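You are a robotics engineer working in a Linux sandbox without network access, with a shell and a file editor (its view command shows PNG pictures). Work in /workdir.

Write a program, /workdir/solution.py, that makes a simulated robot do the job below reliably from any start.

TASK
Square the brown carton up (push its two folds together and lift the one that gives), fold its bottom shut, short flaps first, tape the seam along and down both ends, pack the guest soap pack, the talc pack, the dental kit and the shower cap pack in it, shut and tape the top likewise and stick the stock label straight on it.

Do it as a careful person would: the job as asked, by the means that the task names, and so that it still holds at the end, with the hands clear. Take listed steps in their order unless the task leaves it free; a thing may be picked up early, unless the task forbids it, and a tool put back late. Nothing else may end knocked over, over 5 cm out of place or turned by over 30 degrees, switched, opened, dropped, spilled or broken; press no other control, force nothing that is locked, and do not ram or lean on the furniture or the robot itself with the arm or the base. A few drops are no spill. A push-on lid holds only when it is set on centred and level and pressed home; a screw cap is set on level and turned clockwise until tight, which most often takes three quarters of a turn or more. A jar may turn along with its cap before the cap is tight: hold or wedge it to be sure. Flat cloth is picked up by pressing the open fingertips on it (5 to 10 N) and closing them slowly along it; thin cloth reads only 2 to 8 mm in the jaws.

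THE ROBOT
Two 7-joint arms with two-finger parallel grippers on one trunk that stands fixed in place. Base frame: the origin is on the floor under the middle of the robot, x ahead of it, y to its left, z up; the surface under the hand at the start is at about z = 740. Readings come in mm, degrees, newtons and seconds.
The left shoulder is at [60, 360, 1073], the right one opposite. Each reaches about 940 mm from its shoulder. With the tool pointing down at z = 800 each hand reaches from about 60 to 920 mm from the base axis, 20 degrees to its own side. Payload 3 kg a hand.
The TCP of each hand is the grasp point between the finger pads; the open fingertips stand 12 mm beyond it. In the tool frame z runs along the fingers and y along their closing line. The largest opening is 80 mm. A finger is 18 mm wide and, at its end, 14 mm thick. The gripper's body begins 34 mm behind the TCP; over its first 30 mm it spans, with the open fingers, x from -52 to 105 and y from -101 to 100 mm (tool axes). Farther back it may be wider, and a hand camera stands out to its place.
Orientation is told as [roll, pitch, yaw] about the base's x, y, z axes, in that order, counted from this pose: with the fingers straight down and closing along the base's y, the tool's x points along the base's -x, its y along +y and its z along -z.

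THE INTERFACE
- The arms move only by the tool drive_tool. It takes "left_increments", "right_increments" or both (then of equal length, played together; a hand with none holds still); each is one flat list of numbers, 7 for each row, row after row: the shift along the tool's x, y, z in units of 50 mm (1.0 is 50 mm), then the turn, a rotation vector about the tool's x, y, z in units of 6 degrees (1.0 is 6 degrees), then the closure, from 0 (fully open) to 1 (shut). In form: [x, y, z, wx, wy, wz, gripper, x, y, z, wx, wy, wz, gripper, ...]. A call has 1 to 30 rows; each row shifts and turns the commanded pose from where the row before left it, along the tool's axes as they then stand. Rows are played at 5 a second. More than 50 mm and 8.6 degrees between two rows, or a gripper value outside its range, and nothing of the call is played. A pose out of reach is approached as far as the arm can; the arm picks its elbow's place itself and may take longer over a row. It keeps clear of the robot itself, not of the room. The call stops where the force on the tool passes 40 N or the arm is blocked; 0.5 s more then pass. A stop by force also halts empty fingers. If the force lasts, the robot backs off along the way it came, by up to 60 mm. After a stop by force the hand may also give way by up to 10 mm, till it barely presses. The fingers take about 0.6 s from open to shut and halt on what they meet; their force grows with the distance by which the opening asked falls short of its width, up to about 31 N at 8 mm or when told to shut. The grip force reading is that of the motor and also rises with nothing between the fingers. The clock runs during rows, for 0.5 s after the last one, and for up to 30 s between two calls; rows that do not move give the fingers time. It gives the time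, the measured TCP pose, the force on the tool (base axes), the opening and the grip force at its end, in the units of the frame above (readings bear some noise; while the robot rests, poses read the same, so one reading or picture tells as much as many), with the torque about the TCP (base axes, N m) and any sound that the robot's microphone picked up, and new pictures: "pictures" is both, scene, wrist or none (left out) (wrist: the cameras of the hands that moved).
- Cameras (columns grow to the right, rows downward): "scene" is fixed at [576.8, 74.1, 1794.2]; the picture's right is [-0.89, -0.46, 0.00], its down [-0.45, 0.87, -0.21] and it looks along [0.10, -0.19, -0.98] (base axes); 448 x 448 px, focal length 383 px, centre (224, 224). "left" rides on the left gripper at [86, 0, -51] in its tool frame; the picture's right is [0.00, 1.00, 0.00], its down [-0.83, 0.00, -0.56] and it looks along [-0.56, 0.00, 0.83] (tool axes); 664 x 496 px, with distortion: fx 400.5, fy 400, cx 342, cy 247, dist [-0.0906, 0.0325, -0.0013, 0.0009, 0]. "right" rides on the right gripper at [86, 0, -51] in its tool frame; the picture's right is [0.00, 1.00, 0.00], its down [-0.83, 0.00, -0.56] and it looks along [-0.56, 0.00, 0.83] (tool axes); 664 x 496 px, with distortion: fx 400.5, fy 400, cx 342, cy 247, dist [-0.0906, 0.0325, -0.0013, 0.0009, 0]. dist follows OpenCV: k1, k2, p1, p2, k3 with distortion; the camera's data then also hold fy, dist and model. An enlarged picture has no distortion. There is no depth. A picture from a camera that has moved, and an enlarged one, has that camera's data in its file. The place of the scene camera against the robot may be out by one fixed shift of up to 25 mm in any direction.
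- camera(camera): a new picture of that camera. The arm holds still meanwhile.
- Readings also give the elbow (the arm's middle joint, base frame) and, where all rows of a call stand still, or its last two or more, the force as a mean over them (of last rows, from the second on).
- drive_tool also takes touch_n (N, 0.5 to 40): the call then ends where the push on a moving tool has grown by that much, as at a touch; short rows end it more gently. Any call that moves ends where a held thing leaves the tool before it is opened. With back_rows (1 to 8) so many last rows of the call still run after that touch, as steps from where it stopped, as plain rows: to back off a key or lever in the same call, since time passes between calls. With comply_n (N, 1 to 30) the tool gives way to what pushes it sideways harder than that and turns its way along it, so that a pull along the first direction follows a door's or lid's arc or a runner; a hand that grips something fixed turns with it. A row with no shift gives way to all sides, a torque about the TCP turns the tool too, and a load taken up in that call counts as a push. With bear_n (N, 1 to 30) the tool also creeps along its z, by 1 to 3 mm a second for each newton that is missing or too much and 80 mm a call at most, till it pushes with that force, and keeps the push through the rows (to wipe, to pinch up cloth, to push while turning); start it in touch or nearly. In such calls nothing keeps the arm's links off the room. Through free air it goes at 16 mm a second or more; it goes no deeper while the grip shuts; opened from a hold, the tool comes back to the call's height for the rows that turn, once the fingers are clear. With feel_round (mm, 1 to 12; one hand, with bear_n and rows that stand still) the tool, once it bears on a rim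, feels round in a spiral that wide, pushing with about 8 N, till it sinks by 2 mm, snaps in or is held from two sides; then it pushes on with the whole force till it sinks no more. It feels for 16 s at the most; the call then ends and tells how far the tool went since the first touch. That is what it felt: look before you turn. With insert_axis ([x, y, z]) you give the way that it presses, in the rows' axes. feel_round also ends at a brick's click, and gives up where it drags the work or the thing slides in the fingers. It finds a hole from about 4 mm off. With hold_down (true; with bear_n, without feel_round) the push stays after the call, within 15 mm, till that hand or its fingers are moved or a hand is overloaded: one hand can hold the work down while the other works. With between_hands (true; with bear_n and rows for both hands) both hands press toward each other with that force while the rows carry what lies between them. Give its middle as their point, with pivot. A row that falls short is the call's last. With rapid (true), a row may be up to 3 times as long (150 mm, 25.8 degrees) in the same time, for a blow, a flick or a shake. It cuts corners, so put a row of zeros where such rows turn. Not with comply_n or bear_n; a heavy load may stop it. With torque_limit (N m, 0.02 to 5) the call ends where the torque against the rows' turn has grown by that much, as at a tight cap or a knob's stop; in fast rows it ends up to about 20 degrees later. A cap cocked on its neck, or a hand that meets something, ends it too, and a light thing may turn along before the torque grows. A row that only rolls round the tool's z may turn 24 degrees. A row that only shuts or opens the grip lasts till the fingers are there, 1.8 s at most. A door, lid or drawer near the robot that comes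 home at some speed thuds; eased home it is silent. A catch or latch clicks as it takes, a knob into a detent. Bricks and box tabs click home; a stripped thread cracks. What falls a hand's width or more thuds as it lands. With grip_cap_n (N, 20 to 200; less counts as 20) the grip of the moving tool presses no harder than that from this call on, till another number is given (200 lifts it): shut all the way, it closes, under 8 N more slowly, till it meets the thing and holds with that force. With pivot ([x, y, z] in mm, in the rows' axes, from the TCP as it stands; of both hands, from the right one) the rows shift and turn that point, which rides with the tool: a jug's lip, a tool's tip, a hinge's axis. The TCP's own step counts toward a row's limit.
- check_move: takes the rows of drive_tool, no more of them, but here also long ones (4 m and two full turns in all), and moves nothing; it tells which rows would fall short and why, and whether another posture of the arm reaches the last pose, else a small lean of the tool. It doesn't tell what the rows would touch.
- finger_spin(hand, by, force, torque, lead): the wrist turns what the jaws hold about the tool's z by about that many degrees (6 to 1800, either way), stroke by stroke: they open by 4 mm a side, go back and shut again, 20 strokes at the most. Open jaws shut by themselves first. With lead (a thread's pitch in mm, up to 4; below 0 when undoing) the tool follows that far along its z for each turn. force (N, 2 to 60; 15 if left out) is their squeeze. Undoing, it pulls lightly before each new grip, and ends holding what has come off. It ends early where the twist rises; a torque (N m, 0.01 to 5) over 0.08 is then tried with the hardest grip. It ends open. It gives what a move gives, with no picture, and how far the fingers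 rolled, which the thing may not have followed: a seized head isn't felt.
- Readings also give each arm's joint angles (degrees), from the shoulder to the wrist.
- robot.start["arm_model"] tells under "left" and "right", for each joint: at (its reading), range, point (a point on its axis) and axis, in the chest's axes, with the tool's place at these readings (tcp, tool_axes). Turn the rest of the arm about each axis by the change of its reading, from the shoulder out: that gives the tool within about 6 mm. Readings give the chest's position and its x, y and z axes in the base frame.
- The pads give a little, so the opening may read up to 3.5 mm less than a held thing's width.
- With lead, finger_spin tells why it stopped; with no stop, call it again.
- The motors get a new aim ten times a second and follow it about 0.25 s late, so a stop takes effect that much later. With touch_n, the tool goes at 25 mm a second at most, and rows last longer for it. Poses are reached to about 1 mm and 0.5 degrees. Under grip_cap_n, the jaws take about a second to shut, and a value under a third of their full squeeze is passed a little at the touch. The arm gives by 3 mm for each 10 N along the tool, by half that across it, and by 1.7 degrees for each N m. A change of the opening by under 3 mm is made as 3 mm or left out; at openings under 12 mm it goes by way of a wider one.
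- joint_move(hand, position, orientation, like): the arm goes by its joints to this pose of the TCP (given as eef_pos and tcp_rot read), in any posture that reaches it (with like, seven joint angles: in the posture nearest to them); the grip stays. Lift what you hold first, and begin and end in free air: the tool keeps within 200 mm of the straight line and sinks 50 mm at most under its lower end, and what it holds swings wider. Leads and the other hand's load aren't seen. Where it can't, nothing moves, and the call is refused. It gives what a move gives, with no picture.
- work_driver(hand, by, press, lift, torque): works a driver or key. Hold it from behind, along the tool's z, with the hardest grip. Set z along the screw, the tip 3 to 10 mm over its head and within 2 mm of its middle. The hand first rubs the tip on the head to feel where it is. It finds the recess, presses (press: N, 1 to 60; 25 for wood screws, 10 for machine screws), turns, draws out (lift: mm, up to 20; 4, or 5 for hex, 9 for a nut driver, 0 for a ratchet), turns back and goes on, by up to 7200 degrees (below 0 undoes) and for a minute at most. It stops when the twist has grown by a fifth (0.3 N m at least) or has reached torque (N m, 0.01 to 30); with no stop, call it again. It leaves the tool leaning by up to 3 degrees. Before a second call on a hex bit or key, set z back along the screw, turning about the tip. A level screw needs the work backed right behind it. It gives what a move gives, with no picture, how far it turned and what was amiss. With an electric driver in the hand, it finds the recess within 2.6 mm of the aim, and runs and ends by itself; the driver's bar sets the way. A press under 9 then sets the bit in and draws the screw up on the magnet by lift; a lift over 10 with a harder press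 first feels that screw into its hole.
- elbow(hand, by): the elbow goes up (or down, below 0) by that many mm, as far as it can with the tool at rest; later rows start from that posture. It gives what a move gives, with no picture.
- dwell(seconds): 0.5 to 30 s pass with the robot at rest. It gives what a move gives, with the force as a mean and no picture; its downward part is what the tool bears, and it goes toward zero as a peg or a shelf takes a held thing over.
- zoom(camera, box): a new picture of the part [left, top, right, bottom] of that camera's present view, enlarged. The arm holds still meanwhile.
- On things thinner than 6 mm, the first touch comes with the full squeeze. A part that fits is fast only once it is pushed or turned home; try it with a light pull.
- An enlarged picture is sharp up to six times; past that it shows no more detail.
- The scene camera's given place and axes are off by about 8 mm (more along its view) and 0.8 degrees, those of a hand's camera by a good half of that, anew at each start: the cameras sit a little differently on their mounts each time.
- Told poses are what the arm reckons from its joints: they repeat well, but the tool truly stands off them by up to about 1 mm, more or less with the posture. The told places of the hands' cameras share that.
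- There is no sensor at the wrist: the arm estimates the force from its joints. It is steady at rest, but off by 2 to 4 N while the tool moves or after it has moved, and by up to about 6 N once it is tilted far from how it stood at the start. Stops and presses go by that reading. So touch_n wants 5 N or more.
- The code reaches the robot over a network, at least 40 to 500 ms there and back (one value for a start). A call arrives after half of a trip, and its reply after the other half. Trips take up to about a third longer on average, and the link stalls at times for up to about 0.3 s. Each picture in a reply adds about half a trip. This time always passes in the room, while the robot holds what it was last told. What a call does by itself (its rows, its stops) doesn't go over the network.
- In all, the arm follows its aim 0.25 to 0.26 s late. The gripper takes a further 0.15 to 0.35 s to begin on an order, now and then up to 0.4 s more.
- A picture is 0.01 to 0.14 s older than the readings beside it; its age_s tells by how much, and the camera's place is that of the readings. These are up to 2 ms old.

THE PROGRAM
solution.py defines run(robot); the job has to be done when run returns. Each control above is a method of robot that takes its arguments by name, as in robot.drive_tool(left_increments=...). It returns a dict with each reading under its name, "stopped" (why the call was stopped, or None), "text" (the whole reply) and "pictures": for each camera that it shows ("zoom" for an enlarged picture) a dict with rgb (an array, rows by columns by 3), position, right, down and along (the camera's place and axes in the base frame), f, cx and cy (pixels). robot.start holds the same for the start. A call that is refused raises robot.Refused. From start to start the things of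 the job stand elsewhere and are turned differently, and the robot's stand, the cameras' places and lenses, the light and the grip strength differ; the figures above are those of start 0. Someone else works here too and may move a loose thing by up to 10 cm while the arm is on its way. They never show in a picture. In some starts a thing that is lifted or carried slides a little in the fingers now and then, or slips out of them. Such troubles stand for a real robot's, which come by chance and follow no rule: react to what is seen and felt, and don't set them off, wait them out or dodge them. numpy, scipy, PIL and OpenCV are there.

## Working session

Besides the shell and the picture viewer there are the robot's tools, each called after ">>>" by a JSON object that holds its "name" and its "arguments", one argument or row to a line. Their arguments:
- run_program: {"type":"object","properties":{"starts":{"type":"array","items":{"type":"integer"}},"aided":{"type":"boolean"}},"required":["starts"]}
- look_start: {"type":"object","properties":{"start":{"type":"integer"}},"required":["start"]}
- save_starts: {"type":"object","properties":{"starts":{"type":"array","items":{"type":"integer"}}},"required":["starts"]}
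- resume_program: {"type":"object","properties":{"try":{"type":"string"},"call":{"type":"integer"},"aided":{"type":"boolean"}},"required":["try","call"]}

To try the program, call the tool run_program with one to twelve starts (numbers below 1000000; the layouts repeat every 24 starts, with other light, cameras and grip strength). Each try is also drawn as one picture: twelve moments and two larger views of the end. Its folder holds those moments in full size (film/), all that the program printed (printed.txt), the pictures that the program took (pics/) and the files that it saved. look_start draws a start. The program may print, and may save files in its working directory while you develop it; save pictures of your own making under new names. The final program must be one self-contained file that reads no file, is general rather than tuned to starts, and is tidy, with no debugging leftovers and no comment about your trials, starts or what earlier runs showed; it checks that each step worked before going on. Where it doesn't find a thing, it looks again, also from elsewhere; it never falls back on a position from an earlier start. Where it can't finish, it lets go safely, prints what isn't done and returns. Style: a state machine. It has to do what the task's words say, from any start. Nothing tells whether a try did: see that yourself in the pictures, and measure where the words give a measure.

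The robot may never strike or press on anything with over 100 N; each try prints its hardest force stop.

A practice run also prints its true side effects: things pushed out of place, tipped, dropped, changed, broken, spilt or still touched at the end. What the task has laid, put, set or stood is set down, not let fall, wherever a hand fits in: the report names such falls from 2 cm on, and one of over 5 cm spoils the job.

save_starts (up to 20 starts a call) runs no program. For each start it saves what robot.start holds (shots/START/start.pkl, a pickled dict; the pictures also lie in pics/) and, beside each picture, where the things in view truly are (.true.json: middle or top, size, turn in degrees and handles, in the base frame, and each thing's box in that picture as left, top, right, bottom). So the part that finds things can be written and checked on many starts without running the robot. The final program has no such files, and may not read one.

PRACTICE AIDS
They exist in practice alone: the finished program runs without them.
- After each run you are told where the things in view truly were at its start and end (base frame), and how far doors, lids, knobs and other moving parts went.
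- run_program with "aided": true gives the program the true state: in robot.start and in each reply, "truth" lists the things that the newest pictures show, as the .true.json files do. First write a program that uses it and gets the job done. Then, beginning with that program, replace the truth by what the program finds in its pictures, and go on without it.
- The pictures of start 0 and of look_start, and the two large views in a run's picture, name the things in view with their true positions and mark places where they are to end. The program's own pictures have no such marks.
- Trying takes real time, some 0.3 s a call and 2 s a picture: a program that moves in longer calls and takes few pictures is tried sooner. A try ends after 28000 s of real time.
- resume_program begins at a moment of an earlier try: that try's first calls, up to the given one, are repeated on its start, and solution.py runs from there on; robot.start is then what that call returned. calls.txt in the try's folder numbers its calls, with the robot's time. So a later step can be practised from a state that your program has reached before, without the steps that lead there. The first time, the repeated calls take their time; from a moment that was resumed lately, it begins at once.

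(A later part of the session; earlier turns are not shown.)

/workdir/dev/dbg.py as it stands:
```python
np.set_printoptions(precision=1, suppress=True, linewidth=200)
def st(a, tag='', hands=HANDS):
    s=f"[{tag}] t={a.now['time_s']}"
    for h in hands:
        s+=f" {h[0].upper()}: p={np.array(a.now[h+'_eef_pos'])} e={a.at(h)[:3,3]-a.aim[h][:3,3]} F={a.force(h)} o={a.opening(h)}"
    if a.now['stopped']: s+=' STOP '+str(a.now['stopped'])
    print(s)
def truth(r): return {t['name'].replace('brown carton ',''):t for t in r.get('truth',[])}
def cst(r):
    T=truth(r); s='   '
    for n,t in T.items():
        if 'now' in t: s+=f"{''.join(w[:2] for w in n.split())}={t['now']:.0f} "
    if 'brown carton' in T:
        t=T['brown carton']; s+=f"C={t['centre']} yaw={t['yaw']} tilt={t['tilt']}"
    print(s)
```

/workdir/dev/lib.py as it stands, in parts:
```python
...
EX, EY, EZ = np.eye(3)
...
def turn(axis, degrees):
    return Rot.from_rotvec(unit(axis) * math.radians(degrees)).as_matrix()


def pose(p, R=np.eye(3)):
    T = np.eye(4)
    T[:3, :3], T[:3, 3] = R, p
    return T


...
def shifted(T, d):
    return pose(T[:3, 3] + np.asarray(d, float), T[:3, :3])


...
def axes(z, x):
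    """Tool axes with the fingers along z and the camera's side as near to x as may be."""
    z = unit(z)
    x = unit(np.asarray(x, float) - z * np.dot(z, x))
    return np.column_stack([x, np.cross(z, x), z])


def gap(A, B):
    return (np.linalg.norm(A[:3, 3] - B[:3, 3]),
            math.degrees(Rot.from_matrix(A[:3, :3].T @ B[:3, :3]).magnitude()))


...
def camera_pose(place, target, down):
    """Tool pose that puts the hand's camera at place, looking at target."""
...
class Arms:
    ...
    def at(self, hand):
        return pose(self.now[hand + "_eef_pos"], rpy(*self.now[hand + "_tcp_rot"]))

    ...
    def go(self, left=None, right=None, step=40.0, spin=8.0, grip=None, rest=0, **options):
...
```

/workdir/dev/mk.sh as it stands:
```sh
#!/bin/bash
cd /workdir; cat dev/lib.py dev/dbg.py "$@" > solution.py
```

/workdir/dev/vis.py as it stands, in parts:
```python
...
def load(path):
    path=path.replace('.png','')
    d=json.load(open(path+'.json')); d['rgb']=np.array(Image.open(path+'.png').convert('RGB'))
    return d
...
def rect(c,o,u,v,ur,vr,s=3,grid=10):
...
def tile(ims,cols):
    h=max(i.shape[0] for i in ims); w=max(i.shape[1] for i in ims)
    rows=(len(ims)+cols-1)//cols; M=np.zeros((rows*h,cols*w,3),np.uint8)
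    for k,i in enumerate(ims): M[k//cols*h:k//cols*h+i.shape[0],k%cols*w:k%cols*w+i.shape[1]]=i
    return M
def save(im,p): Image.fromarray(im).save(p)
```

```bash
cd /workdir; head -8 runs/006_start0/printed.txt | cut -c1-260
```

```text
[down] t=4.9 L: p=[727.3 -88.7 802.5] e=[0. 0. 0.] F=[ 0.  -0.4  1.4] o=44.1 R: p=[ 751.7 -492.7  778.1] e=[0. 0. 0.] F=[ 0.5 -0.7  0.1] o=44.1
   riwa=2 lewa=2 ribofl=-0 ritofl=-0 bawa=178 lebofl=0 letofl=0 babofl=0 C=[736.0, -215.0, 742.0] yaw=-87.0 tilt=0
[touch] t=7.7 L: p=[727.4 -88.2 802.1] e=[ 0.1  0.5 -0.4] F=[ 0.8 -0.5  1.7] o=44.1 R: p=[ 751.2 -469.4  760.3] e=[0. 0. 0.] F=[0.4 1.8 2.1] o=44.1 STOP stopped in row 10 (right hand): the force on the tool changed by as much as was asked; the commanded pose n
ur 245.85181728379203
[5] t=10.0 L: p=[728.8 -88.9 754.1] e=[-0.2  0.5  0.1] F=[ 0.9 -0.8  0.9] o=44.1 R: p=[ 749.5 -468.4  764.7] e=[-0.6 -0.5 -0.9] F=[-0.   0.3  0. ] o=44.1
   riwa=2 lewa=2 bawa=178 ribofl=0 ritofl=0 lebofl=0 letofl=0 babofl=0 C=[736.0, -212.0, 742.0] yaw=-87.0 tilt=0
[15] t=11.6 L: p=[728.5 -88.3 755. ] e=[-0.4 -0.2  0.1] F=[ 0.7 -0.9  0.2] o=44.1 R: p=[ 749.4 -464.6  787.3] e=[-0.5 -1.2 -1. ] F=[ 0.5 -0.1 -0.7] o=44.1
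   riwa=2 lewa=2 bawa=178 ribofl=0 ritofl=0 lebofl=0 letofl=0 babofl=0 C=[736.0, -212.0, 742.0] yaw=-87.0 tilt=0
```

```bash
cd /workdir; head -4 runs/006_start0/calls.txt; cat >> dev/dbg.py <<'E'
_play=Arms.play
def _p(self,paths,pictures=None,**o):
    want={h:p[-1][0] for h,p in paths.items()}
    r=_play(self,paths,pictures,**o)
    extra=[l for l in r['text'].split('\n') if not l.startswith(('time_s','left_','right_','chest','left joints','right joints','stopped in row'))]
    if extra: print('     TEXT',' / '.join(extra)[:300])
    for h in want:
        d,g=gap(want[h],self.at(h))
        if (d>12 or g>6) and not r['stopped']: print('     SHORT',h,round(d),round(g),r[h+'_joint angles'])
    return r
Arms.play=_p
E
cat > dev/e3.py <<'E'
def run(robot):
    a=Arms(robot)
    c=truth(robot.start)['brown carton']
    u=turn(EZ,c['yaw']+0.2)@EX; v=np.cross(EZ,u); O=np.array([*c['centre'][:2],740.])
    P=lambda uu,vv,z: O+uu*u+vv*v+z*EZ
    def tipL(uu,z,t):  # inner tip edge at uu
        R=axes(-EZ*math.cos(math.radians(t))+u*math.sin(math.radians(t)),-u)
        low=9*abs(R[2,0])
        p=P(uu,0,z+2*low)-R@np.array([-9,0,12.5]); return pose(p,R)
    def tipR(uu,z,t=0):
        R=axes(-EZ*math.cos(math.radians(t))-u*math.sin(math.radians(t)),u)
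        return pose(P(uu,0,z)-R@np.array([-9,0,12.5]),R)
    a.go(left=shifted(tipL(-116,1,0),[0,0,120]),right=shifted(tipR(270,1),[0,0,120]),grip={'left':.45,'right':.45}); st(a,'over')
    a.go(left=tipL(-116,1.5,0),right=tipR(270,1.5),step=25,rest=2); st(a,'down')
    a.go(left=tipL(-116,1.5,0),right=tipR(270,1.5),step=25,rest=2); st(a,'down')
    a.go(right=tipR(240,1.5),step=4,touch_n=7); st(a,'touch')
    p=a.at('right')[:3,3]; ur=(p-O)@u-9; print('ur',ur)
    piv=ur-151
    for th in [0,5,15,30,45]:
        t=min(27,th*.7)
        r=149.5
        a.go(left=tipL(-116,1,t),right=tipR(piv+r*math.cos(math.radians(th)),1.5+r*math.sin(math.radians(th))-th*.3),step=10,rest=2,pictures='scene'); st(a,th); cst(a.now)
    for th in [60,75,90]:
        a.go(right=tipR(piv+2+r*math.cos(math.radians(th)),1.5+r*math.sin(math.radians(th))-th*.3),step=10,rest=2,pictures='scene'); st(a,th); cst(a.now)
    for k in range(3):
        a.go(right=shifted(a.aim['right'],u*30),step=10,rest=2,pictures='scene'); st(a,k); cst(a.now)
    robot.dwell(seconds=10); cst(robot.camera(camera='scene'))
E
dev/mk.sh dev/e3.py
```

```text
1 3.5 s drive_tool
2 4.9 s drive_tool
3 7.7 s drive_tool
4 10.0 s drive_tool
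```

>>> {"name": "run_program", "arguments": {
  "starts": [8],
  "aided": true
}}

```text
start 8: the program ran to its end; ended at 43 s after 17 calls; force stops 0; side effects: gc label feed is still touched; picture: runs/007_start8/film.png
truly, at the start (base frame, mm): brown carton middle [720.0, -225.0, 742.0], turned -90.0 degrees; guest soap pack middle [591.0, 10.0, 756.0], turned 14.0 degrees; brown carton inside top [675.0, -225.0, 818.0], turned -90.0 degrees; talc pack middle [849.0, 150.0, 757.0], turned -114.0 degrees; dental kit middle [690.0, 10.0, 754.0], turned -93.0 degrees; shower cap pack middle [732.0, 177.0, 754.0], turned 44.0 degrees; stock label middle [845.0, 0.0, 815.0], turned -90.0 degrees; brown carton left bottom flap middle [635.0, -190.0, 748.0], turned to 0.0 degrees (shut 90.0, open 0.0); brown carton front bottom flap middle [631.0, -225.0, 742.0], turned to 0.0 degrees (shut 90.0, open 0.0); brown carton back bottom flap middle [631.0, -375.0, 751.0], turned to 0.0 degrees (shut 90.0, open 0.0); brown carton left wall middle [720.0, -190.0, 748.0], turned to 2.0 degrees (shut 90.0, open 0.0); brown carton back wall middle [720.0, -375.0, 751.0], turned to 178.0 degrees (shut 90.0, open 0.0); brown carton left top flap middle [805.0, -190.0, 748.0], turned to 0.0 degrees (shut 90.0, open 0.0); brown carton front top flap middle [809.0, -225.0, 742.0], turned to 0.0 degrees (shut 90.0, open 0.0); brown carton back top flap middle [809.0, -375.0, 751.0], turned to 0.0 degrees (shut 90.0, open 0.0)
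truly, at the end (base frame, mm): brown carton middle [719.0, -202.0, 742.0], turned -90.0 degrees; guest soap pack middle [591.0, 10.0, 756.0], turned 14.0 degrees; brown carton inside top [674.0, -202.0, 818.0], turned -90.0 degrees; talc pack middle [849.0, 150.0, 757.0], turned -114.0 degrees; dental kit middle [690.0, 10.0, 754.0], turned -93.0 degrees; shower cap pack middle [732.0, 177.0, 754.0], turned 44.0 degrees; stock label middle [845.0, 0.0, 815.0], turned -90.0 degrees; brown carton left wall middle [719.0, -167.0, 748.0], turned to 2.0 degrees (shut 90.0, open 0.0); brown carton left bottom flap middle [634.0, -167.0, 748.0], turned to 0.0 degrees (shut 90.0, open 0.0); brown carton left top flap middle [804.0, -166.0, 748.0], turned to 0.0 degrees (shut 90.0, open 0.0); brown carton right wall middle [720.0, -387.0, 744.0], turned to 2.0 degrees (shut 90.0, open 0.0); brown carton front bottom flap middle [630.0, -202.0, 742.0], turned to 0.0 degrees (shut 90.0, open 0.0); brown carton back wall middle [720.0, -352.0, 751.0], turned to 178.0 degrees (shut 90.0, open 0.0); brown carton front top flap middle [808.0, -201.0, 742.0], turned to 0.0 degrees (shut 90.0, open 0.0); brown carton right top flap middle [805.0, -386.0, 744.0], turned to -0.0 degrees (shut 90.0, open 0.0); brown carton right bottom flap middle [635.0, -387.0, 744.0], turned to -0.0 degrees (shut 90.0, open 0.0)
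truly, parts that move: brown carton left bottom flap turns from 90 (shut) to 0 (open) degrees: 0 at the start, 0 to 0 on the way, 0 at the end; brown carton front bottom flap turns from 90 (shut) to 0 (open) degrees: 0 at the start, 0 to 0 on the way, 0 at the end; brown carton back bottom flap turns from 90 (shut) to 0 (open) degrees: 0 at the start, 0 to 0 on the way, 0 at the end; brown carton left wall turns from 90 (shut) to 0 (open) degrees: 2 at the start, 2 to 2 on the way, 2 at the end; brown carton back wall turns from 90 (shut) to 0 (open) degrees: 178 at the start, 178 to 178 on the way, 178 at the end; brown carton left top flap turns from 90 (shut) to 0 (open) degrees: 0 at the start, 0 to 0 on the way, 0 at the end; brown carton front top flap turns from 90 (shut) to 0 (open) degrees: 0 at the start, 0 to 0 on the way, 0 at the end; brown carton back top flap turns from 90 (shut) to 0 (open) degrees: 0 at the start, 0 to 0 on the way, 0 at the end
l=0 letofl=0 bawa=178 frbofl=0 frtofl=0 batofl=0 babofl=0 C=[719.0, -202.0, 742.0] yaw=-90.0 tilt=0
     SHORT left 13 0 [20.7, 67.5, 18.1, 62.9, 2.5, 41.0, -65.2]
[30] t=16.6 L: p=[717.4 -94.  768.7] e=[-2.2  2.1 12.8] F=[-1.5  0.8  0.7] o=44.1 R: p=[ 720.4 -451.7  820.7] e=[-0.4  0.2  1. ] F=[ 0.8 -1.9 -1.3] o=44.1
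   lewa=2 lebofl=0 letofl=0 bawa=178 frbofl=0 frtofl=0 batofl=0 babofl=0 C=[719.0, -202.0, 742.0] yaw=-90.0 tilt=0
     SHORT left 14 1 [16.6, 67.1, 23.0, 67.3, 5.3, 35.6, -70.7]
[45] t=18.8 L: p=[715.8 -94.4 769.2] e=[-3.7  0.9 13. ] F=[-3.2 -3.   1.4] o=44.1 R: p=[ 720.6 -428.   846.9] e=[-0.1  0.1  0.7] F=[ 0.6 -1.5 -1.4] o=44.1
   lewa=2 lebofl=0 letofl=0 bawa=178 frbofl=0 frtofl=0 batofl=0 babofl=0 C=[719.0, -202.0, 742.0] yaw=-90.0 tilt=0
[60] t=20.9 L: p=[715.9 -94.4 769.2] e=[-3.6  0.9 13. ] F=[-4.3 -3.2  1.9] o=44.1 R: p=[ 720.3 -398.8  866. ] e=[-0.3  0.4  0.5] F=[ 0.9 -1.9 -0.4] o=44.1
   lewa=2 lebofl=0 letofl=0 bawa=178 frbofl=0 frtofl=0 batofl=0 babofl=0 C=[719.0, -202.0, 742.0] yaw=-90.0 tilt=0
[75] t=23.1 L: p=[715.9 -94.4 769.2] e=[-3.6  0.9 13. ] F=[-4.3 -3.2  1.9] o=44.1 R: p=[ 719.7 -363.2  876.5] e=[-0.8 -0.1  0.6] F=[ 0.9 -2.3  0.1] o=44.1
   lewa=2 lebofl=0 letofl=0 bawa=178 frbofl=0 frtofl=0 batofl=0 babofl=0 C=[719.0, -202.0, 742.0] yaw=-90.0 tilt=0
[90] t=25.2 L: p=[715.9 -94.4 769.2] e=[-3.6  0.9 13. ] F=[-4.3 -3.1  1.9] o=44.1 R: p=[ 720.  -324.3  877. ] e=[-0.3  0.1  0.5] F=[ 0.7 -2.2  0.4] o=44.1
   lewa=2 lebofl=0 letofl=0 bawa=178 frbofl=0 frtofl=0 batofl=0 babofl=0 C=[719.0, -202.0, 742.0] yaw=-90.0 tilt=0
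[0] t=27.2 L: p=[716.  -94.5 769.2] e=[-3.5  0.8 13. ] F=[-4.3 -2.9  1.9] o=44.1 R: p=[ 720.2 -354.1  877.3] e=[-0.3  0.3  0.8] F=[ 1.1  0.8 -0.8] o=44.1
   lewa=2 lebofl=0 letofl=0 bawa=178 frbofl=0 frtofl=0 batofl=0 babofl=0 C=[719.0, -202.0, 742.0] yaw=-90.0 tilt=0
[1] t=29.2 L: p=[716.  -94.4 769.2] e=[-3.5  0.9 13. ] F=[-4.3 -2.9  1.9] o=44.1 R: p=[ 720.3 -384.5  876.9] e=[-0.3 -0.1  0.4] F=[ 1.2 -0.2  0.6] o=44.1
   lewa=2 lebofl=0 letofl=0 bawa=178 frbofl=0 frtofl=0 batofl=0 babofl=0 C=[719.0, -202.0, 742.0] yaw=-90.0 tilt=0
[2] t=31.1 L: p=[716.  -94.4 769.2] e=[-3.5  0.9 13. ] F=[-4.3 -2.9  1.9] o=44.1 R: p=[ 720.  -414.6  877.1] e=[-0.7 -0.2  0.6] F=[ 1.8 -0.2 -0.7] o=44.1
   lewa=2 lebofl=0 letofl=0 frbofl=0 bawa=178 frtofl=0 batofl=0 babofl=0 C=[719.0, -202.0, 742.0] yaw=-90.0 tilt=0
   lewa=2 lebofl=0 letofl=0 frbofl=0 bawa=178 frtofl=0 batofl=0 babofl=0 C=[719.0, -202.0, 742.0] yaw=-90.0 tilt=0
```

```bash
cd /workdir; head -12 runs/007_start8/printed.txt | cut -c1-260
```

```text
[over] t=3.5 L: p=[ 719.2 -100.5  872.6] e=[-0.4 -0.5 -0.9] F=[-0.9  0.1 -0.5] o=44.1 R: p=[ 720.9 -504.3  874.4] e=[-0.1 -0.3  0.9] F=[ 1.2 -0.7  0.7] o=44.1
     TEXT left hand out of reach, approached as far as the arm can: row 5 (row 5: the arm is stretched; short by 24.0 mm and 0.0 degrees)
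     SHORT left 23 0 [32.6, 81.3, 7.5, 29.2, -7.8, 69.7, -53.5]
[down] t=5.6 L: p=[718.  -98.6 777.4] e=[0. 0. 0.] F=[-1.3  0.3 -0.9] o=44.1 R: p=[ 721.  -503.9  754.5] e=[0.  0.1 0.5] F=[ 0.9 -1.5  0.7] o=44.1
     TEXT left hand out of reach, approached as far as the arm can: row 1 (row 1: the arm is stretched; short by 12.0 mm and 0.0 degrees)
     SHORT left 13 0 [33.3, 82.6, 5.2, 28.3, -5.3, 69.2, -54.0]
[down] t=6.8 L: p=[716.6 -97.9 766.3] e=[-3.   2.1 12.3] F=[-1.3  0.5  0. ] o=44.1 R: p=[ 720.9 -503.9  754.5] e=[-0.1  0.1  0.5] F=[ 0.7 -1.7  0.7] o=44.1
[touch] t=9.2 L: p=[716.7 -98.2 766.3] e=[-2.9  1.8 12.3] F=[-1.1  0.4  0. ] o=44.1 R: p=[ 720.8 -473.4  755.2] e=[-0.1  0.6  1.2] F=[ 0.3 -3.9 -1.5] o=44.1
ur 239.40127918332732
     SHORT left 13 0 [33.3, 82.6, 5.2, 28.3, -5.3, 69.2, -54.0]
[0] t=10.8 L: p=[716.7 -98.1 766.4] e=[-2.9  1.9 12.9] F=[-1.1  0.4 -0. ] o=44.1 R: p=[ 720.6 -471.4  754.9] e=[-0.3  0.5  0.9] F=[ 0.6 -4.5 -0.5] o=44.1
   lewa=2 lebofl=0 letofl=0 bawa=178 frbofl=0 frtofl=0 batofl=0 babofl=0 C=[719.0, -202.0, 742.0] yaw=-90.0 tilt=0
```

View /workdir/runs/007_start8/film.png

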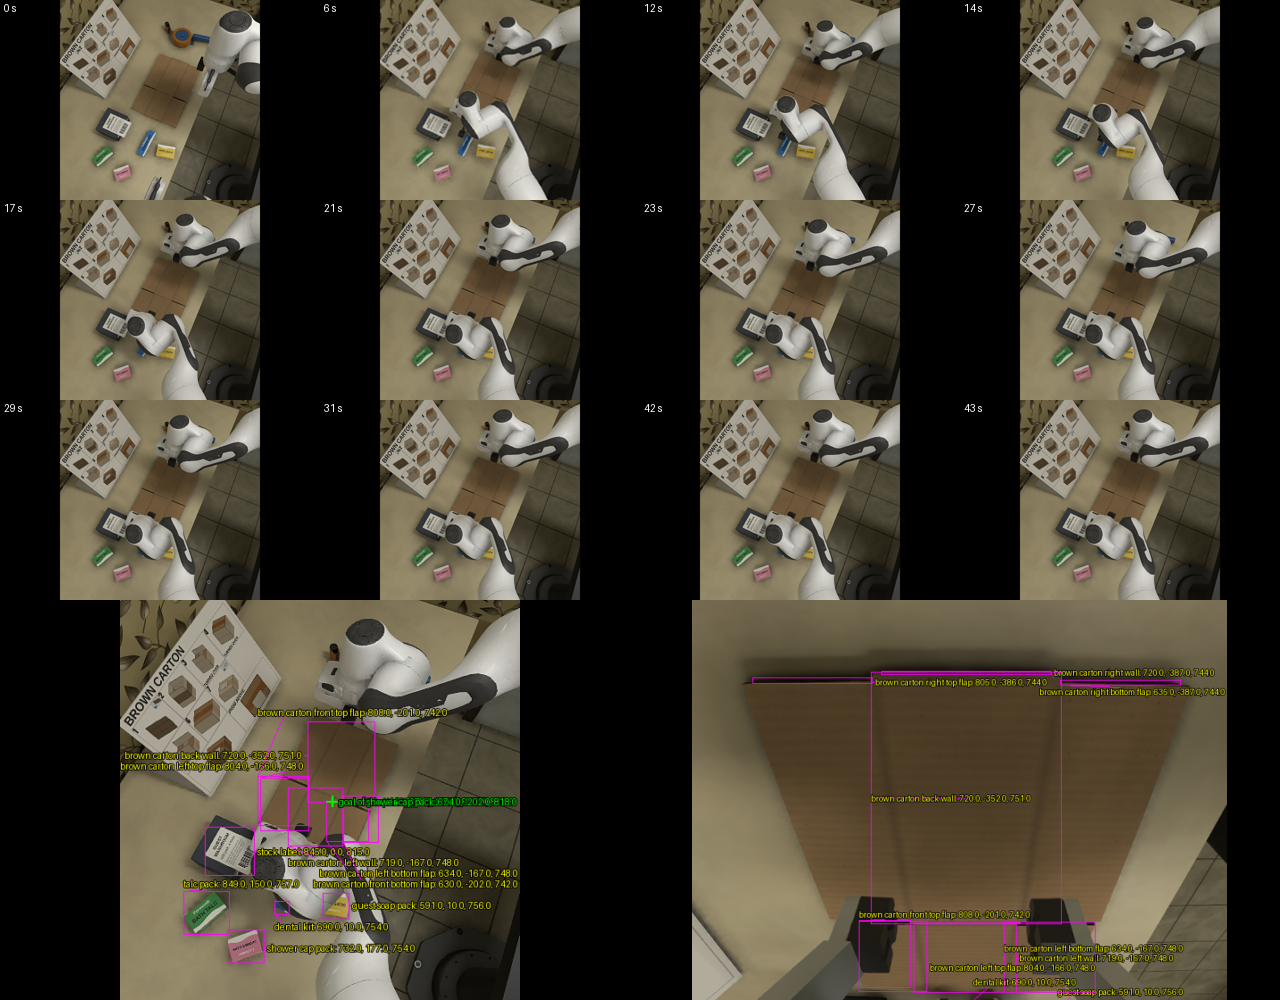

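```bash
cd /workdir/dev; python3 - <<'E'
from vis import *
ims=[]
for s in range(24):
    im=rect(load(f'../shots/{s}/pics/000_scene'),[0,0,742],[0,-1,0],[1,0,0],(-450,800),(300,1200),0.32,100)
    cv2.putText(im,str(s),(30,30),0,.7,(255,255,255),2)
    for y,col in((360,(0,255,0)),(-360,(255,0,255))): cv2.circle(im,(int((-y+450)*.32),int((1200-60)*.32)),int(790*.32),col,1)
    ims.append(im)
save(tile(ims,5),'m1.png')
E
```

```text
(no output)
```

View /workdir/dev/m1.png

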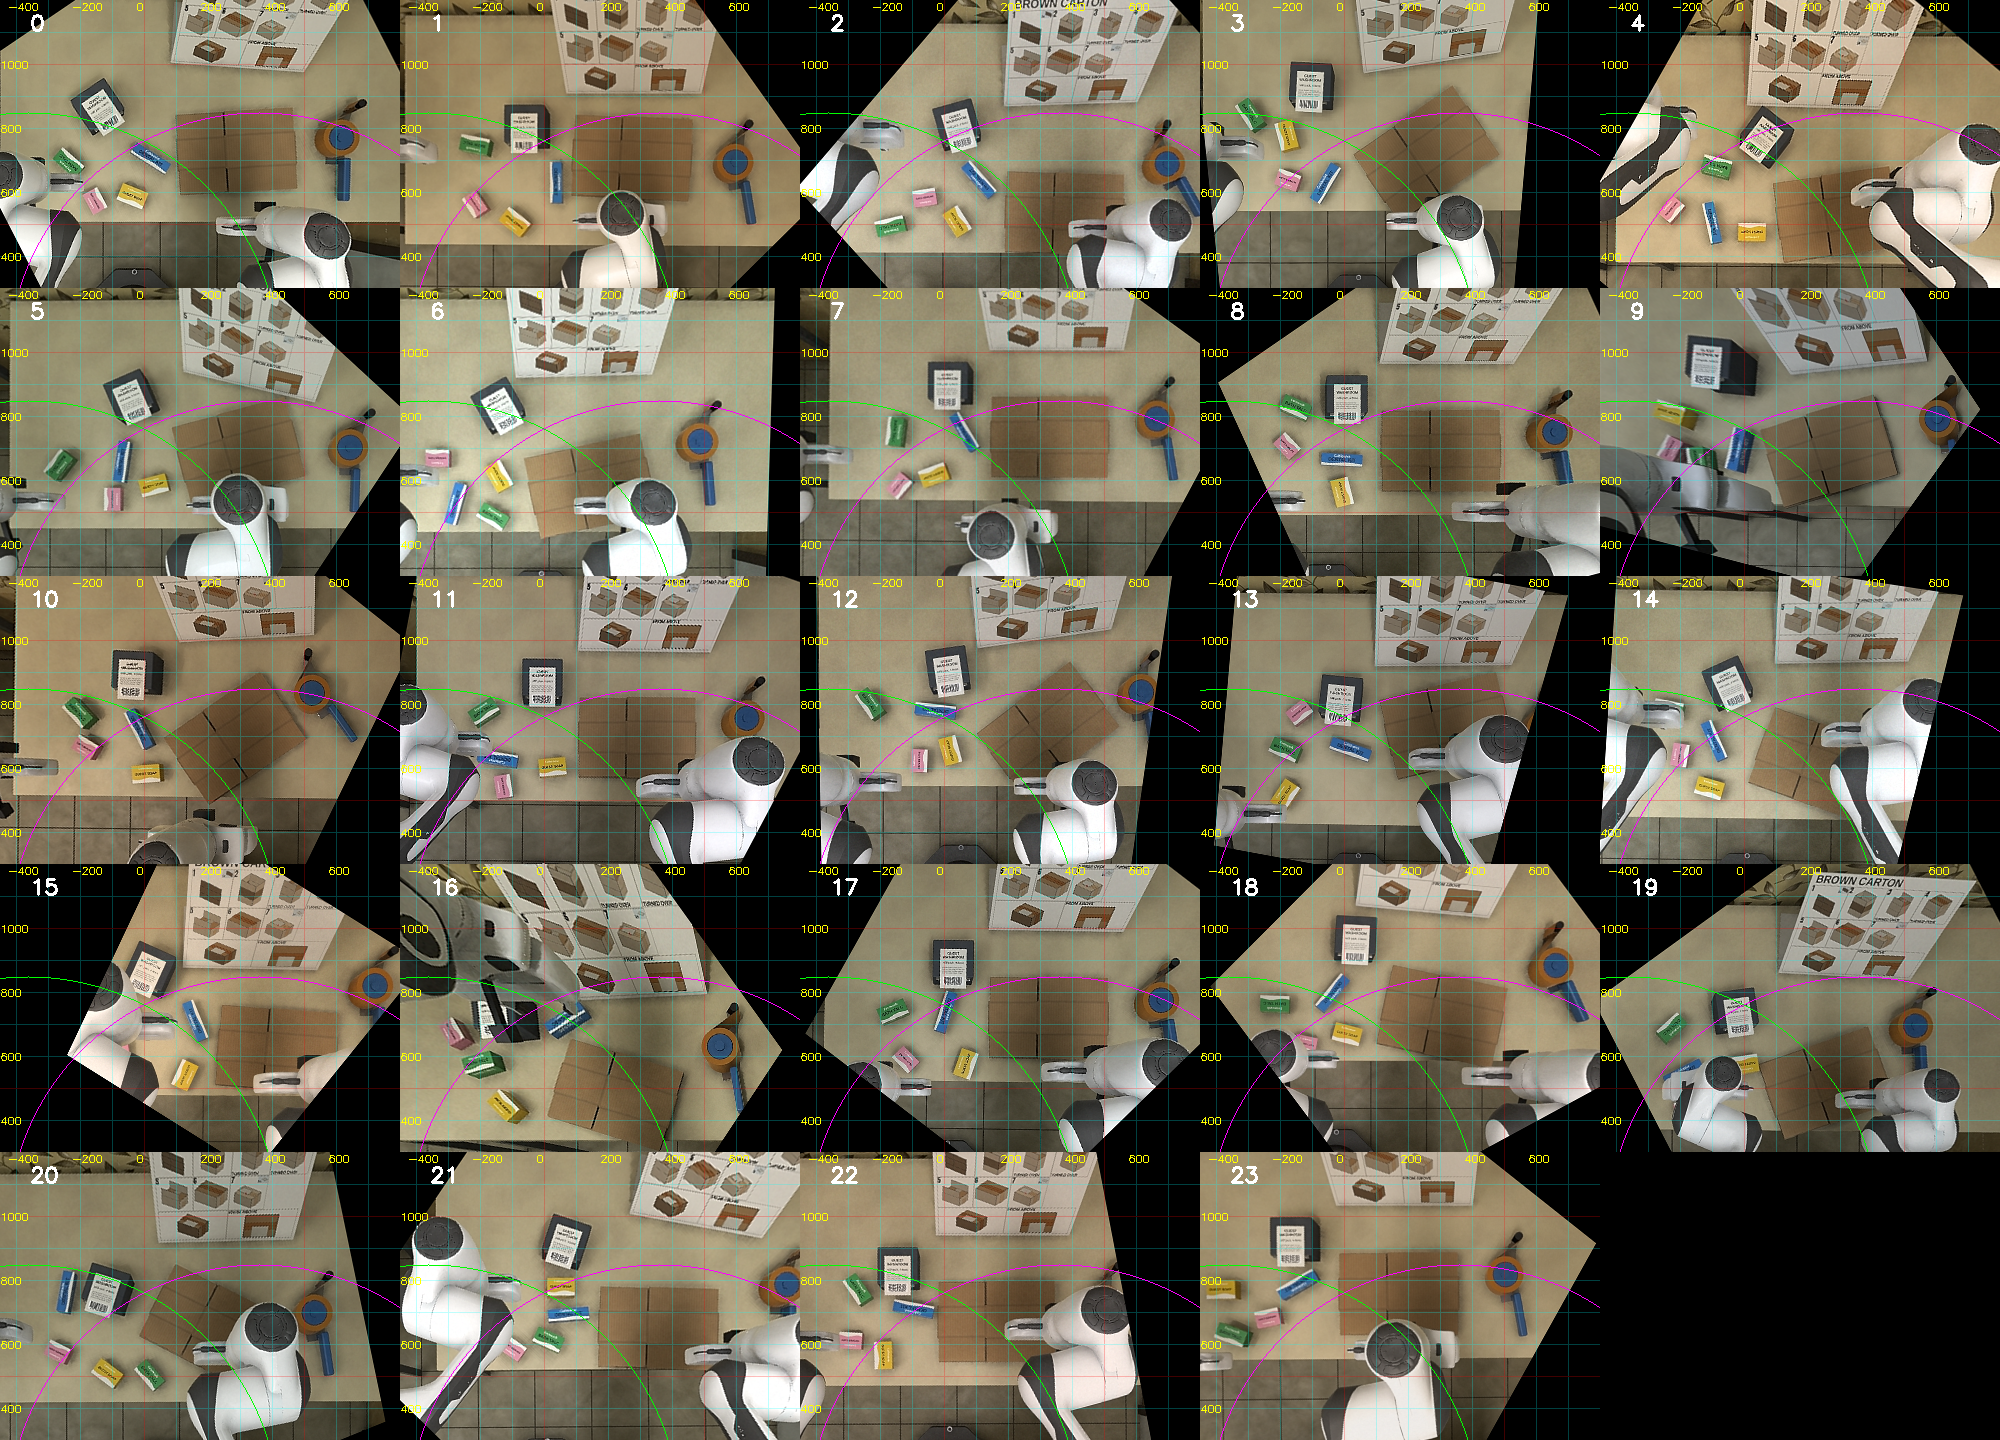

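>>> {"name": "run_program", "arguments": {
  "starts": [3],
  "aided": true
}}

```text
start 3: the program ran to its end; ended at 46 s after 17 calls; force stops 1, the hardest at 47 N; side effects: none; picture: runs/008_start3/film.png
truly, at the start (base frame, mm): brown carton middle [648.0, -176.0, 742.0], turned -56.0 degrees; guest soap pack middle [745.0, 182.0, 756.0], turned -166.0 degrees; brown carton inside top [611.0, -201.0, 818.0], turned -56.0 degrees; talc pack middle [808.0, 293.0, 757.0], turned -146.0 degrees; dental kit middle [602.0, 67.0, 754.0], turned -31.0 degrees; shower cap pack middle [612.0, 180.0, 754.0], turned 70.0 degrees; stock label middle [856.0, 104.0, 815.0], turned -93.0 degrees; brown carton left bottom flap middle [558.0, -195.0, 748.0], turned to 0.0 degrees (shut 90.0, open 0.0); brown carton front bottom flap middle [575.0, -226.0, 742.0], turned to 0.0 degrees (shut 90.0, open 0.0); brown carton left wall middle [628.0, -147.0, 748.0], turned to 2.0 degrees (shut 90.0, open 0.0); brown carton back bottom flap middle [659.0, -350.0, 751.0], turned to 0.0 degrees (shut 90.0, open 0.0); brown carton left top flap middle [699.0, -99.0, 748.0], turned to 0.0 degrees (shut 90.0, open 0.0); brown carton front top flap middle [722.0, -126.0, 742.0], turned to 0.0 degrees (shut 90.0, open 0.0); brown carton back wall middle [733.0, -300.0, 751.0], turned to 178.0 degrees (shut 90.0, open 0.0); label feeder middle [882.0, 103.0, 777.0], turned -93.0 degrees; brown carton back top flap middle [806.0, -250.0, 751.0], turned to 0.0 degrees (shut 90.0, open 0.0)
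truly, at the end (base frame, mm): guest soap pack middle [745.0, 182.0, 756.0], turned -166.0 degrees; brown carton inside top [603.0, -186.0, 818.0], turned -57.0 degrees; talc pack middle [808.0, 293.0, 757.0], turned -146.0 degrees; dental kit middle [602.0, 67.0, 754.0], turned -31.0 degrees; shower cap pack middle [612.0, 180.0, 754.0], turned 70.0 degrees; stock label middle [856.0, 104.0, 815.0], turned -93.0 degrees; brown carton left wall middle [621.0, -132.0, 749.0], turned to 2.5 degrees (shut 90.0, open 0.0); brown carton left bottom flap middle [550.0, -179.0, 749.0], turned to -0.0 degrees (shut 90.0, open 0.0); brown carton left top flap middle [692.0, -85.0, 749.0], turned to 0.0 degrees (shut 90.0, open 0.0); brown carton right wall middle [742.0, -316.0, 745.0], turned to 2.5 degrees (shut 90.0, open 0.0); brown carton back wall middle [722.0, -287.0, 752.0], turned to 177.5 degrees (shut 90.0, open 0.0); brown carton front bottom flap middle [566.0, -210.0, 742.0], turned to 0.4 degrees (shut 90.0, open 0.0); brown carton front top flap middle [714.0, -113.0, 742.0], turned to 0.1 degrees (shut 90.0, open 0.0); brown carton right top flap middle [813.0, -269.0, 745.0], turned to -0.1 degrees (shut 90.0, open 0.0); brown carton right bottom flap middle [671.0, -363.0, 745.0], turned to 0.1 degrees (shut 90.0, open 0.0); brown carton back top flap middle [797.0, -238.0, 752.0], turned to 0.0 degrees (shut 90.0, open 0.0)
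truly, parts that move: brown carton left bottom flap turns from 90 (shut) to 0 (open) degrees: 0 at the start, 0 to 0 on the way, -0 at the end; brown carton front bottom flap turns from 90 (shut) to 0 (open) degrees: 0 at the start, 0 to 0.4 on the way, 0.4 at the end; brown carton left wall turns from 90 (shut) to 0 (open) degrees: 2 at the start, 2 to 2.5 on the way, 2.5 at the end; brown carton back bottom flap turns from 90 (shut) to 0 (open) degrees: 0 at the start, 0 to 0 on the way, -0 at the end; brown carton left top flap turns from 90 (shut) to 0 (open) degrees: 0 at the start, 0 to 0 on the way, 0 at the end; brown carton front top flap turns from 90 (shut) to 0 (open) degrees: 0 at the start, 0 to 0.1 on the way, 0.1 at the end; brown carton back wall turns from 90 (shut) to 0 (open) degrees: 178 at the start, 177.5 to 178 on the way, 177.5 at the end; brown carton back top flap turns from 90 (shut) to 0 (open) degrees: 0 at the start, 0 to 0 on the way, 0 at the end
.2, 44.2, 9.2, 86.0, -9.4, 49.3, -119.1]
[45] t=20.6 L: p=[568.8 -57.7 754.9] e=[-6.3 11.  -1.3] F=[-17.4  23.6   4.9] o=44.1 R: p=[ 777.6 -371.7  855.9] e=[0. 0. 0.] F=[ 19.9 -29.2   8.7] o=44.1
   lewa=2 lebofl=0 bawa=178 letofl=0 batofl=0 frbofl=0 babofl=0 frtofl=0 C=[635.0, -157.0, 776.0] yaw=-56.0 tilt=15
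     TEXT stops so far: 1, the hardest at 47 N
[60] t=22.0 L: p=[568.  -57.5 755.3] e=[-7.1 11.2 -0.9] F=[-2.1  1.5  0.8] o=44.1 R: p=[ 777.  -368.7  857.7] e=[0. 0. 0.] F=[-0.7  0.7 -0.4] o=44.1 STOP stopped in row 2 (right hand): the force on the tool passed its limit at 47 N (the readings are from after the stop); the commanded pose is now the measured one
   lewa=2 lebofl=-0 letofl=0 bawa=178 frbofl=0 frtofl=0 batofl=0 babofl=-0 C=[640.0, -161.0, 742.0] yaw=-57.0 tilt=0
     TEXT stops so far: 1, the hardest at 47 N
[75] t=25.2 L: p=[568.3 -57.3 755.2] e=[-6.8 11.4 -1. ] F=[-2.   0.8  1.6] o=44.1 R: p=[ 733.  -302.8  876.1] e=[ 0.1 -1.9  0.2] F=[-0.9 -0.5 -1.7] o=44.1
   lewa=2 lebofl=-0 bawa=178 letofl=0 frbofl=0 batofl=0 babofl=-0 frtofl=0 C=[640.0, -161.0, 742.0] yaw=-57.0 tilt=0
     TEXT stops so far: 1, the hardest at 47 N
[90] t=27.5 L: p=[568.3 -57.3 755.2] e=[-6.8 11.4 -1. ] F=[-2.7  0.4  1.2] o=44.1 R: p=[ 710.8 -270.3  876.1] e=[-0.3 -1.4 -0.4] F=[-0.1 -0.7 -0.6] o=44.1
   lewa=2 lebofl=-0 bawa=178 letofl=0 frbofl=0 babofl=-0 batofl=0 frtofl=0 C=[640.0, -161.0, 742.0] yaw=-57.0 tilt=0
     TEXT stops so far: 1, the hardest at 47 N
[0] t=29.6 L: p=[568.4 -57.2 755.2] e=[-6.7 11.5 -1. ] F=[-2.9  0.4  1.1] o=44.1 R: p=[ 728.2 -294.8  876. ] e=[ 0.2 -1.1 -0.5] F=[-1.3  0.1 -0.7] o=44.1
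   lewa=2 lebofl=-0 bawa=178 letofl=0 batofl=0 babofl=-0 frbofl=0 frtofl=0 C=[640.0, -161.0, 742.0] yaw=-57.0 tilt=0
     TEXT stops so far: 1, the hardest at 47 N
[1] t=31.7 L: p=[568.4 -57.3 755.2] e=[-6.7 11.4 -1. ] F=[-2.9  0.3  1.2] o=44.1 R: p=[ 744.9 -319.9  876.7] e=[ 0.  -1.4  0.2] F=[ 0.2 -0.8 -0.4] o=44.1
   lewa=2 lebofl=-0 letofl=0 bawa=178 frbofl=0 frtofl=0 batofl=0 babofl=-0 C=[640.0, -161.0, 742.0] yaw=-57.0 tilt=0
     TEXT stops so far: 1, the hardest at 47 N
[2] t=33.8 L: p=[568.4 -57.3 755.2] e=[-6.7 11.4 -1. ] F=[-2.9  0.2  1.1] o=44.1 R: p=[ 761.8 -344.7  876. ] e=[ 0.1 -1.3 -0.5] F=[-0.8  0.3 -0.2] o=44.1
   lewa=2 lebofl=-0 letofl=0 bawa=178 frbofl=0 frtofl=0 batofl=0 babofl=-0 C=[640.0, -161.0, 742.0] yaw=-57.0 tilt=0
   lewa=2 lebofl=-0 letofl=0 bawa=178 frbofl=0 frtofl=0 batofl=0 babofl=-0 C=[640.0, -161.0, 742.0] yaw=-57.0 tilt=0
```

```bash
cd /workdir; head -12 runs/008*/printed.txt | cut -c1-200
```

```text
[over] t=4.1 L: p=[577.2 -73.  873.8] e=[-0.5 -0.4  0.3] F=[-1.5 -0.8  1.5] o=44.1 R: p=[ 804.7 -407.4  872.8] e=[-0.1 -0.6 -0.7] F=[ 0.5  0.4 -0.7] o=44.1
[down] t=6.4 L: p=[577.8 -72.7 754.7] e=[ 0.1 -0.1  0.7] F=[-1.1  0.1 -0.1] o=44.1 R: p=[ 804.5 -406.7  753.1] e=[-0.3  0.1 -0.9] F=[ 0.8 -0.4 -1.3] o=44.1
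[down] t=7.9 L: p=[577.8 -72.6 754.8] e=[0.1 0.  0.8] F=[-0.8  0.1  0.1] o=44.1 R: p=[ 804.5 -406.7  753.1] e=[-0.3  0.1 -0.9] F=[ 0.9 -0.4 -1.3] o=44.1
[touch] t=10.2 L: p=[576.7 -71.6 754. ] e=[-1.  1.  0.] F=[-0.8 -0.1  0.9] o=44.1 R: p=[ 793.8 -392.9  753.7] e=[0. 0. 0.] F=[ 0.3 -1.6 -0.5] o=44.1 STOP stopped in row 7 (right hand): the force on th
ur 252.34553305099308
[0] t=11.9 L: p=[576.5 -71.  754. ] e=[-1.2  1.6  0.5] F=[-1.9  1.5  0.7] o=44.1 R: p=[ 795.4 -391.   753.9] e=[ 1.3 -0.1 -0.1] F=[ 0.7 -3.1 -1. ] o=44.1
   lewa=2 lebofl=0 bawa=178 letofl=0 frbofl=0 batofl=0 babofl=0 frtofl=0 C=[644.0, -169.0, 742.0] yaw=-56.0 tilt=0
[5] t=13.7 L: p=[575.6 -70.4 753.8] e=[-1.7  1.6 -0.2] F=[-3.4  2.2 -0.6] o=44.1 R: p=[ 794.6 -390.3  765. ] e=[ 0.9  0.1 -0.5] F=[ 0.8 -2.6 -1.8] o=44.1
   lewa=2 lebofl=0 bawa=178 letofl=0 batofl=0 frbofl=0 babofl=0 frtofl=0 C=[643.0, -168.0, 745.0] yaw=-56.0 tilt=2
[15] t=15.8 L: p=[574.4 -68.  754.4] e=[-2.1  2.9 -0.5] F=[-3.8  4.4 -0.4] o=44.1 R: p=[ 793.1 -388.   788.7] e=[ 1.9 -1.3  0.5] F=[ 2.5 -5.3 -0.8] o=44.1
   lewa=2 lebofl=0 bawa=178 letofl=0 batofl=0 frbofl=0 babofl=0 frtofl=0 C=[643.0, -167.0, 753.0] yaw=-56.0 tilt=5
[30] t=18.3 L: p=[572.3 -63.3 754.7] e=[-3.3  6.1 -1.2] F=[-11.8  13.1   1.2] o=44.1 R: p=[ 787.5 -381.3  823.5] e=[ 4.7 -7.   3.8] F=[  9.6 -13.4   1.4] o=44.1
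```

```bash
cd /workdir; sed -i "s/={t\['now'\]:.0f} /={t['now']:g} /" dev/dbg.py; sed -i "s/'stopped in row'))\]/'stopped in row','stops so far'))]/" dev/dbg.py; sed -i "s/' STOP '+str(a.now\['stopped'\])/' STOP '+str(a.now['stopped'])[:90]/" dev/dbg.py
cat >> dev/dbg.py <<'E'
def wall(r):
    T=truth(r); t=T.get('left wall') or T.get('right wall') or {}
    c=T.get('brown carton',{})
    print('      wall',t.get('now'),'back',T.get('back wall',{}).get('now'),c.get('centre'),c.get('yaw'),c.get('tilt'))
E
cat > dev/e4.py <<'E'
def run(robot):
    a=Arms(robot)
    c=truth(robot.start)['brown carton']
    u=turn(EZ,c['yaw']+0.2)@EX; v=np.cross(EZ,u); O=np.array([*c['centre'][:2],740.])
    P=lambda uu,vv,z: O+uu*u+vv*v+z*EZ
    def tipL(uu,z,t=0):
        R=axes(-EZ*math.cos(math.radians(t))+u*math.sin(math.radians(t)),-u)
        low=9*abs(R[2,0])
        p=P(uu,0,z+2*low)-R@np.array([-9,0,12.5]); return pose(p,R)
    def tipR(uu,z,t=0):
        R=axes(-EZ*math.cos(math.radians(t))-u*math.sin(math.radians(t)),u)
        return pose(P(uu,0,z)-R@np.array([-9,0,12.5]),R)
    T=camera_pose(P(-130,-200,60),P(-110,-50,4),EZ)
    a.go(left=shifted(T,[0,0,100])); a.go(left=T,rest=2,pictures='wrist'); robot.zoom(camera='left',box=[292,210,392,285])
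    a.go(left=shifted(T,[0,0,100]))
    a.go(left=shifted(tipL(-116,1,0),[0,0,120]),right=shifted(tipR(270,1),[0,0,120]),grip={'left':.45,'right':.45})
    a.go(left=tipL(-116,1.5,0),right=tipR(270,1.5),step=25,rest=2); st(a,'down')
    for d in [10,14,18]:
        a.go(left=tipL(-110+d,1.5),right=tipR(260-d,1.5),step=4,rest=6,pictures='scene'); st(a,d); wall(a.now)
    for z in [4,8,14,20,0]:
        a.go(left=tipL(-110+d,1.5),right=tipR(260-d,1.5+z),step=2,rest=6,pictures='scene'); st(a,z); wall(a.now)
    for z in [4,8,14,20,0]:
        a.go(left=tipL(-110+d,1.5+z),right=tipR(260-d,1.5),step=2,rest=6,pictures='scene'); st(a,z); wall(a.now)
E
dev/mk.sh dev/e4.py
```

```text
(no output)
```

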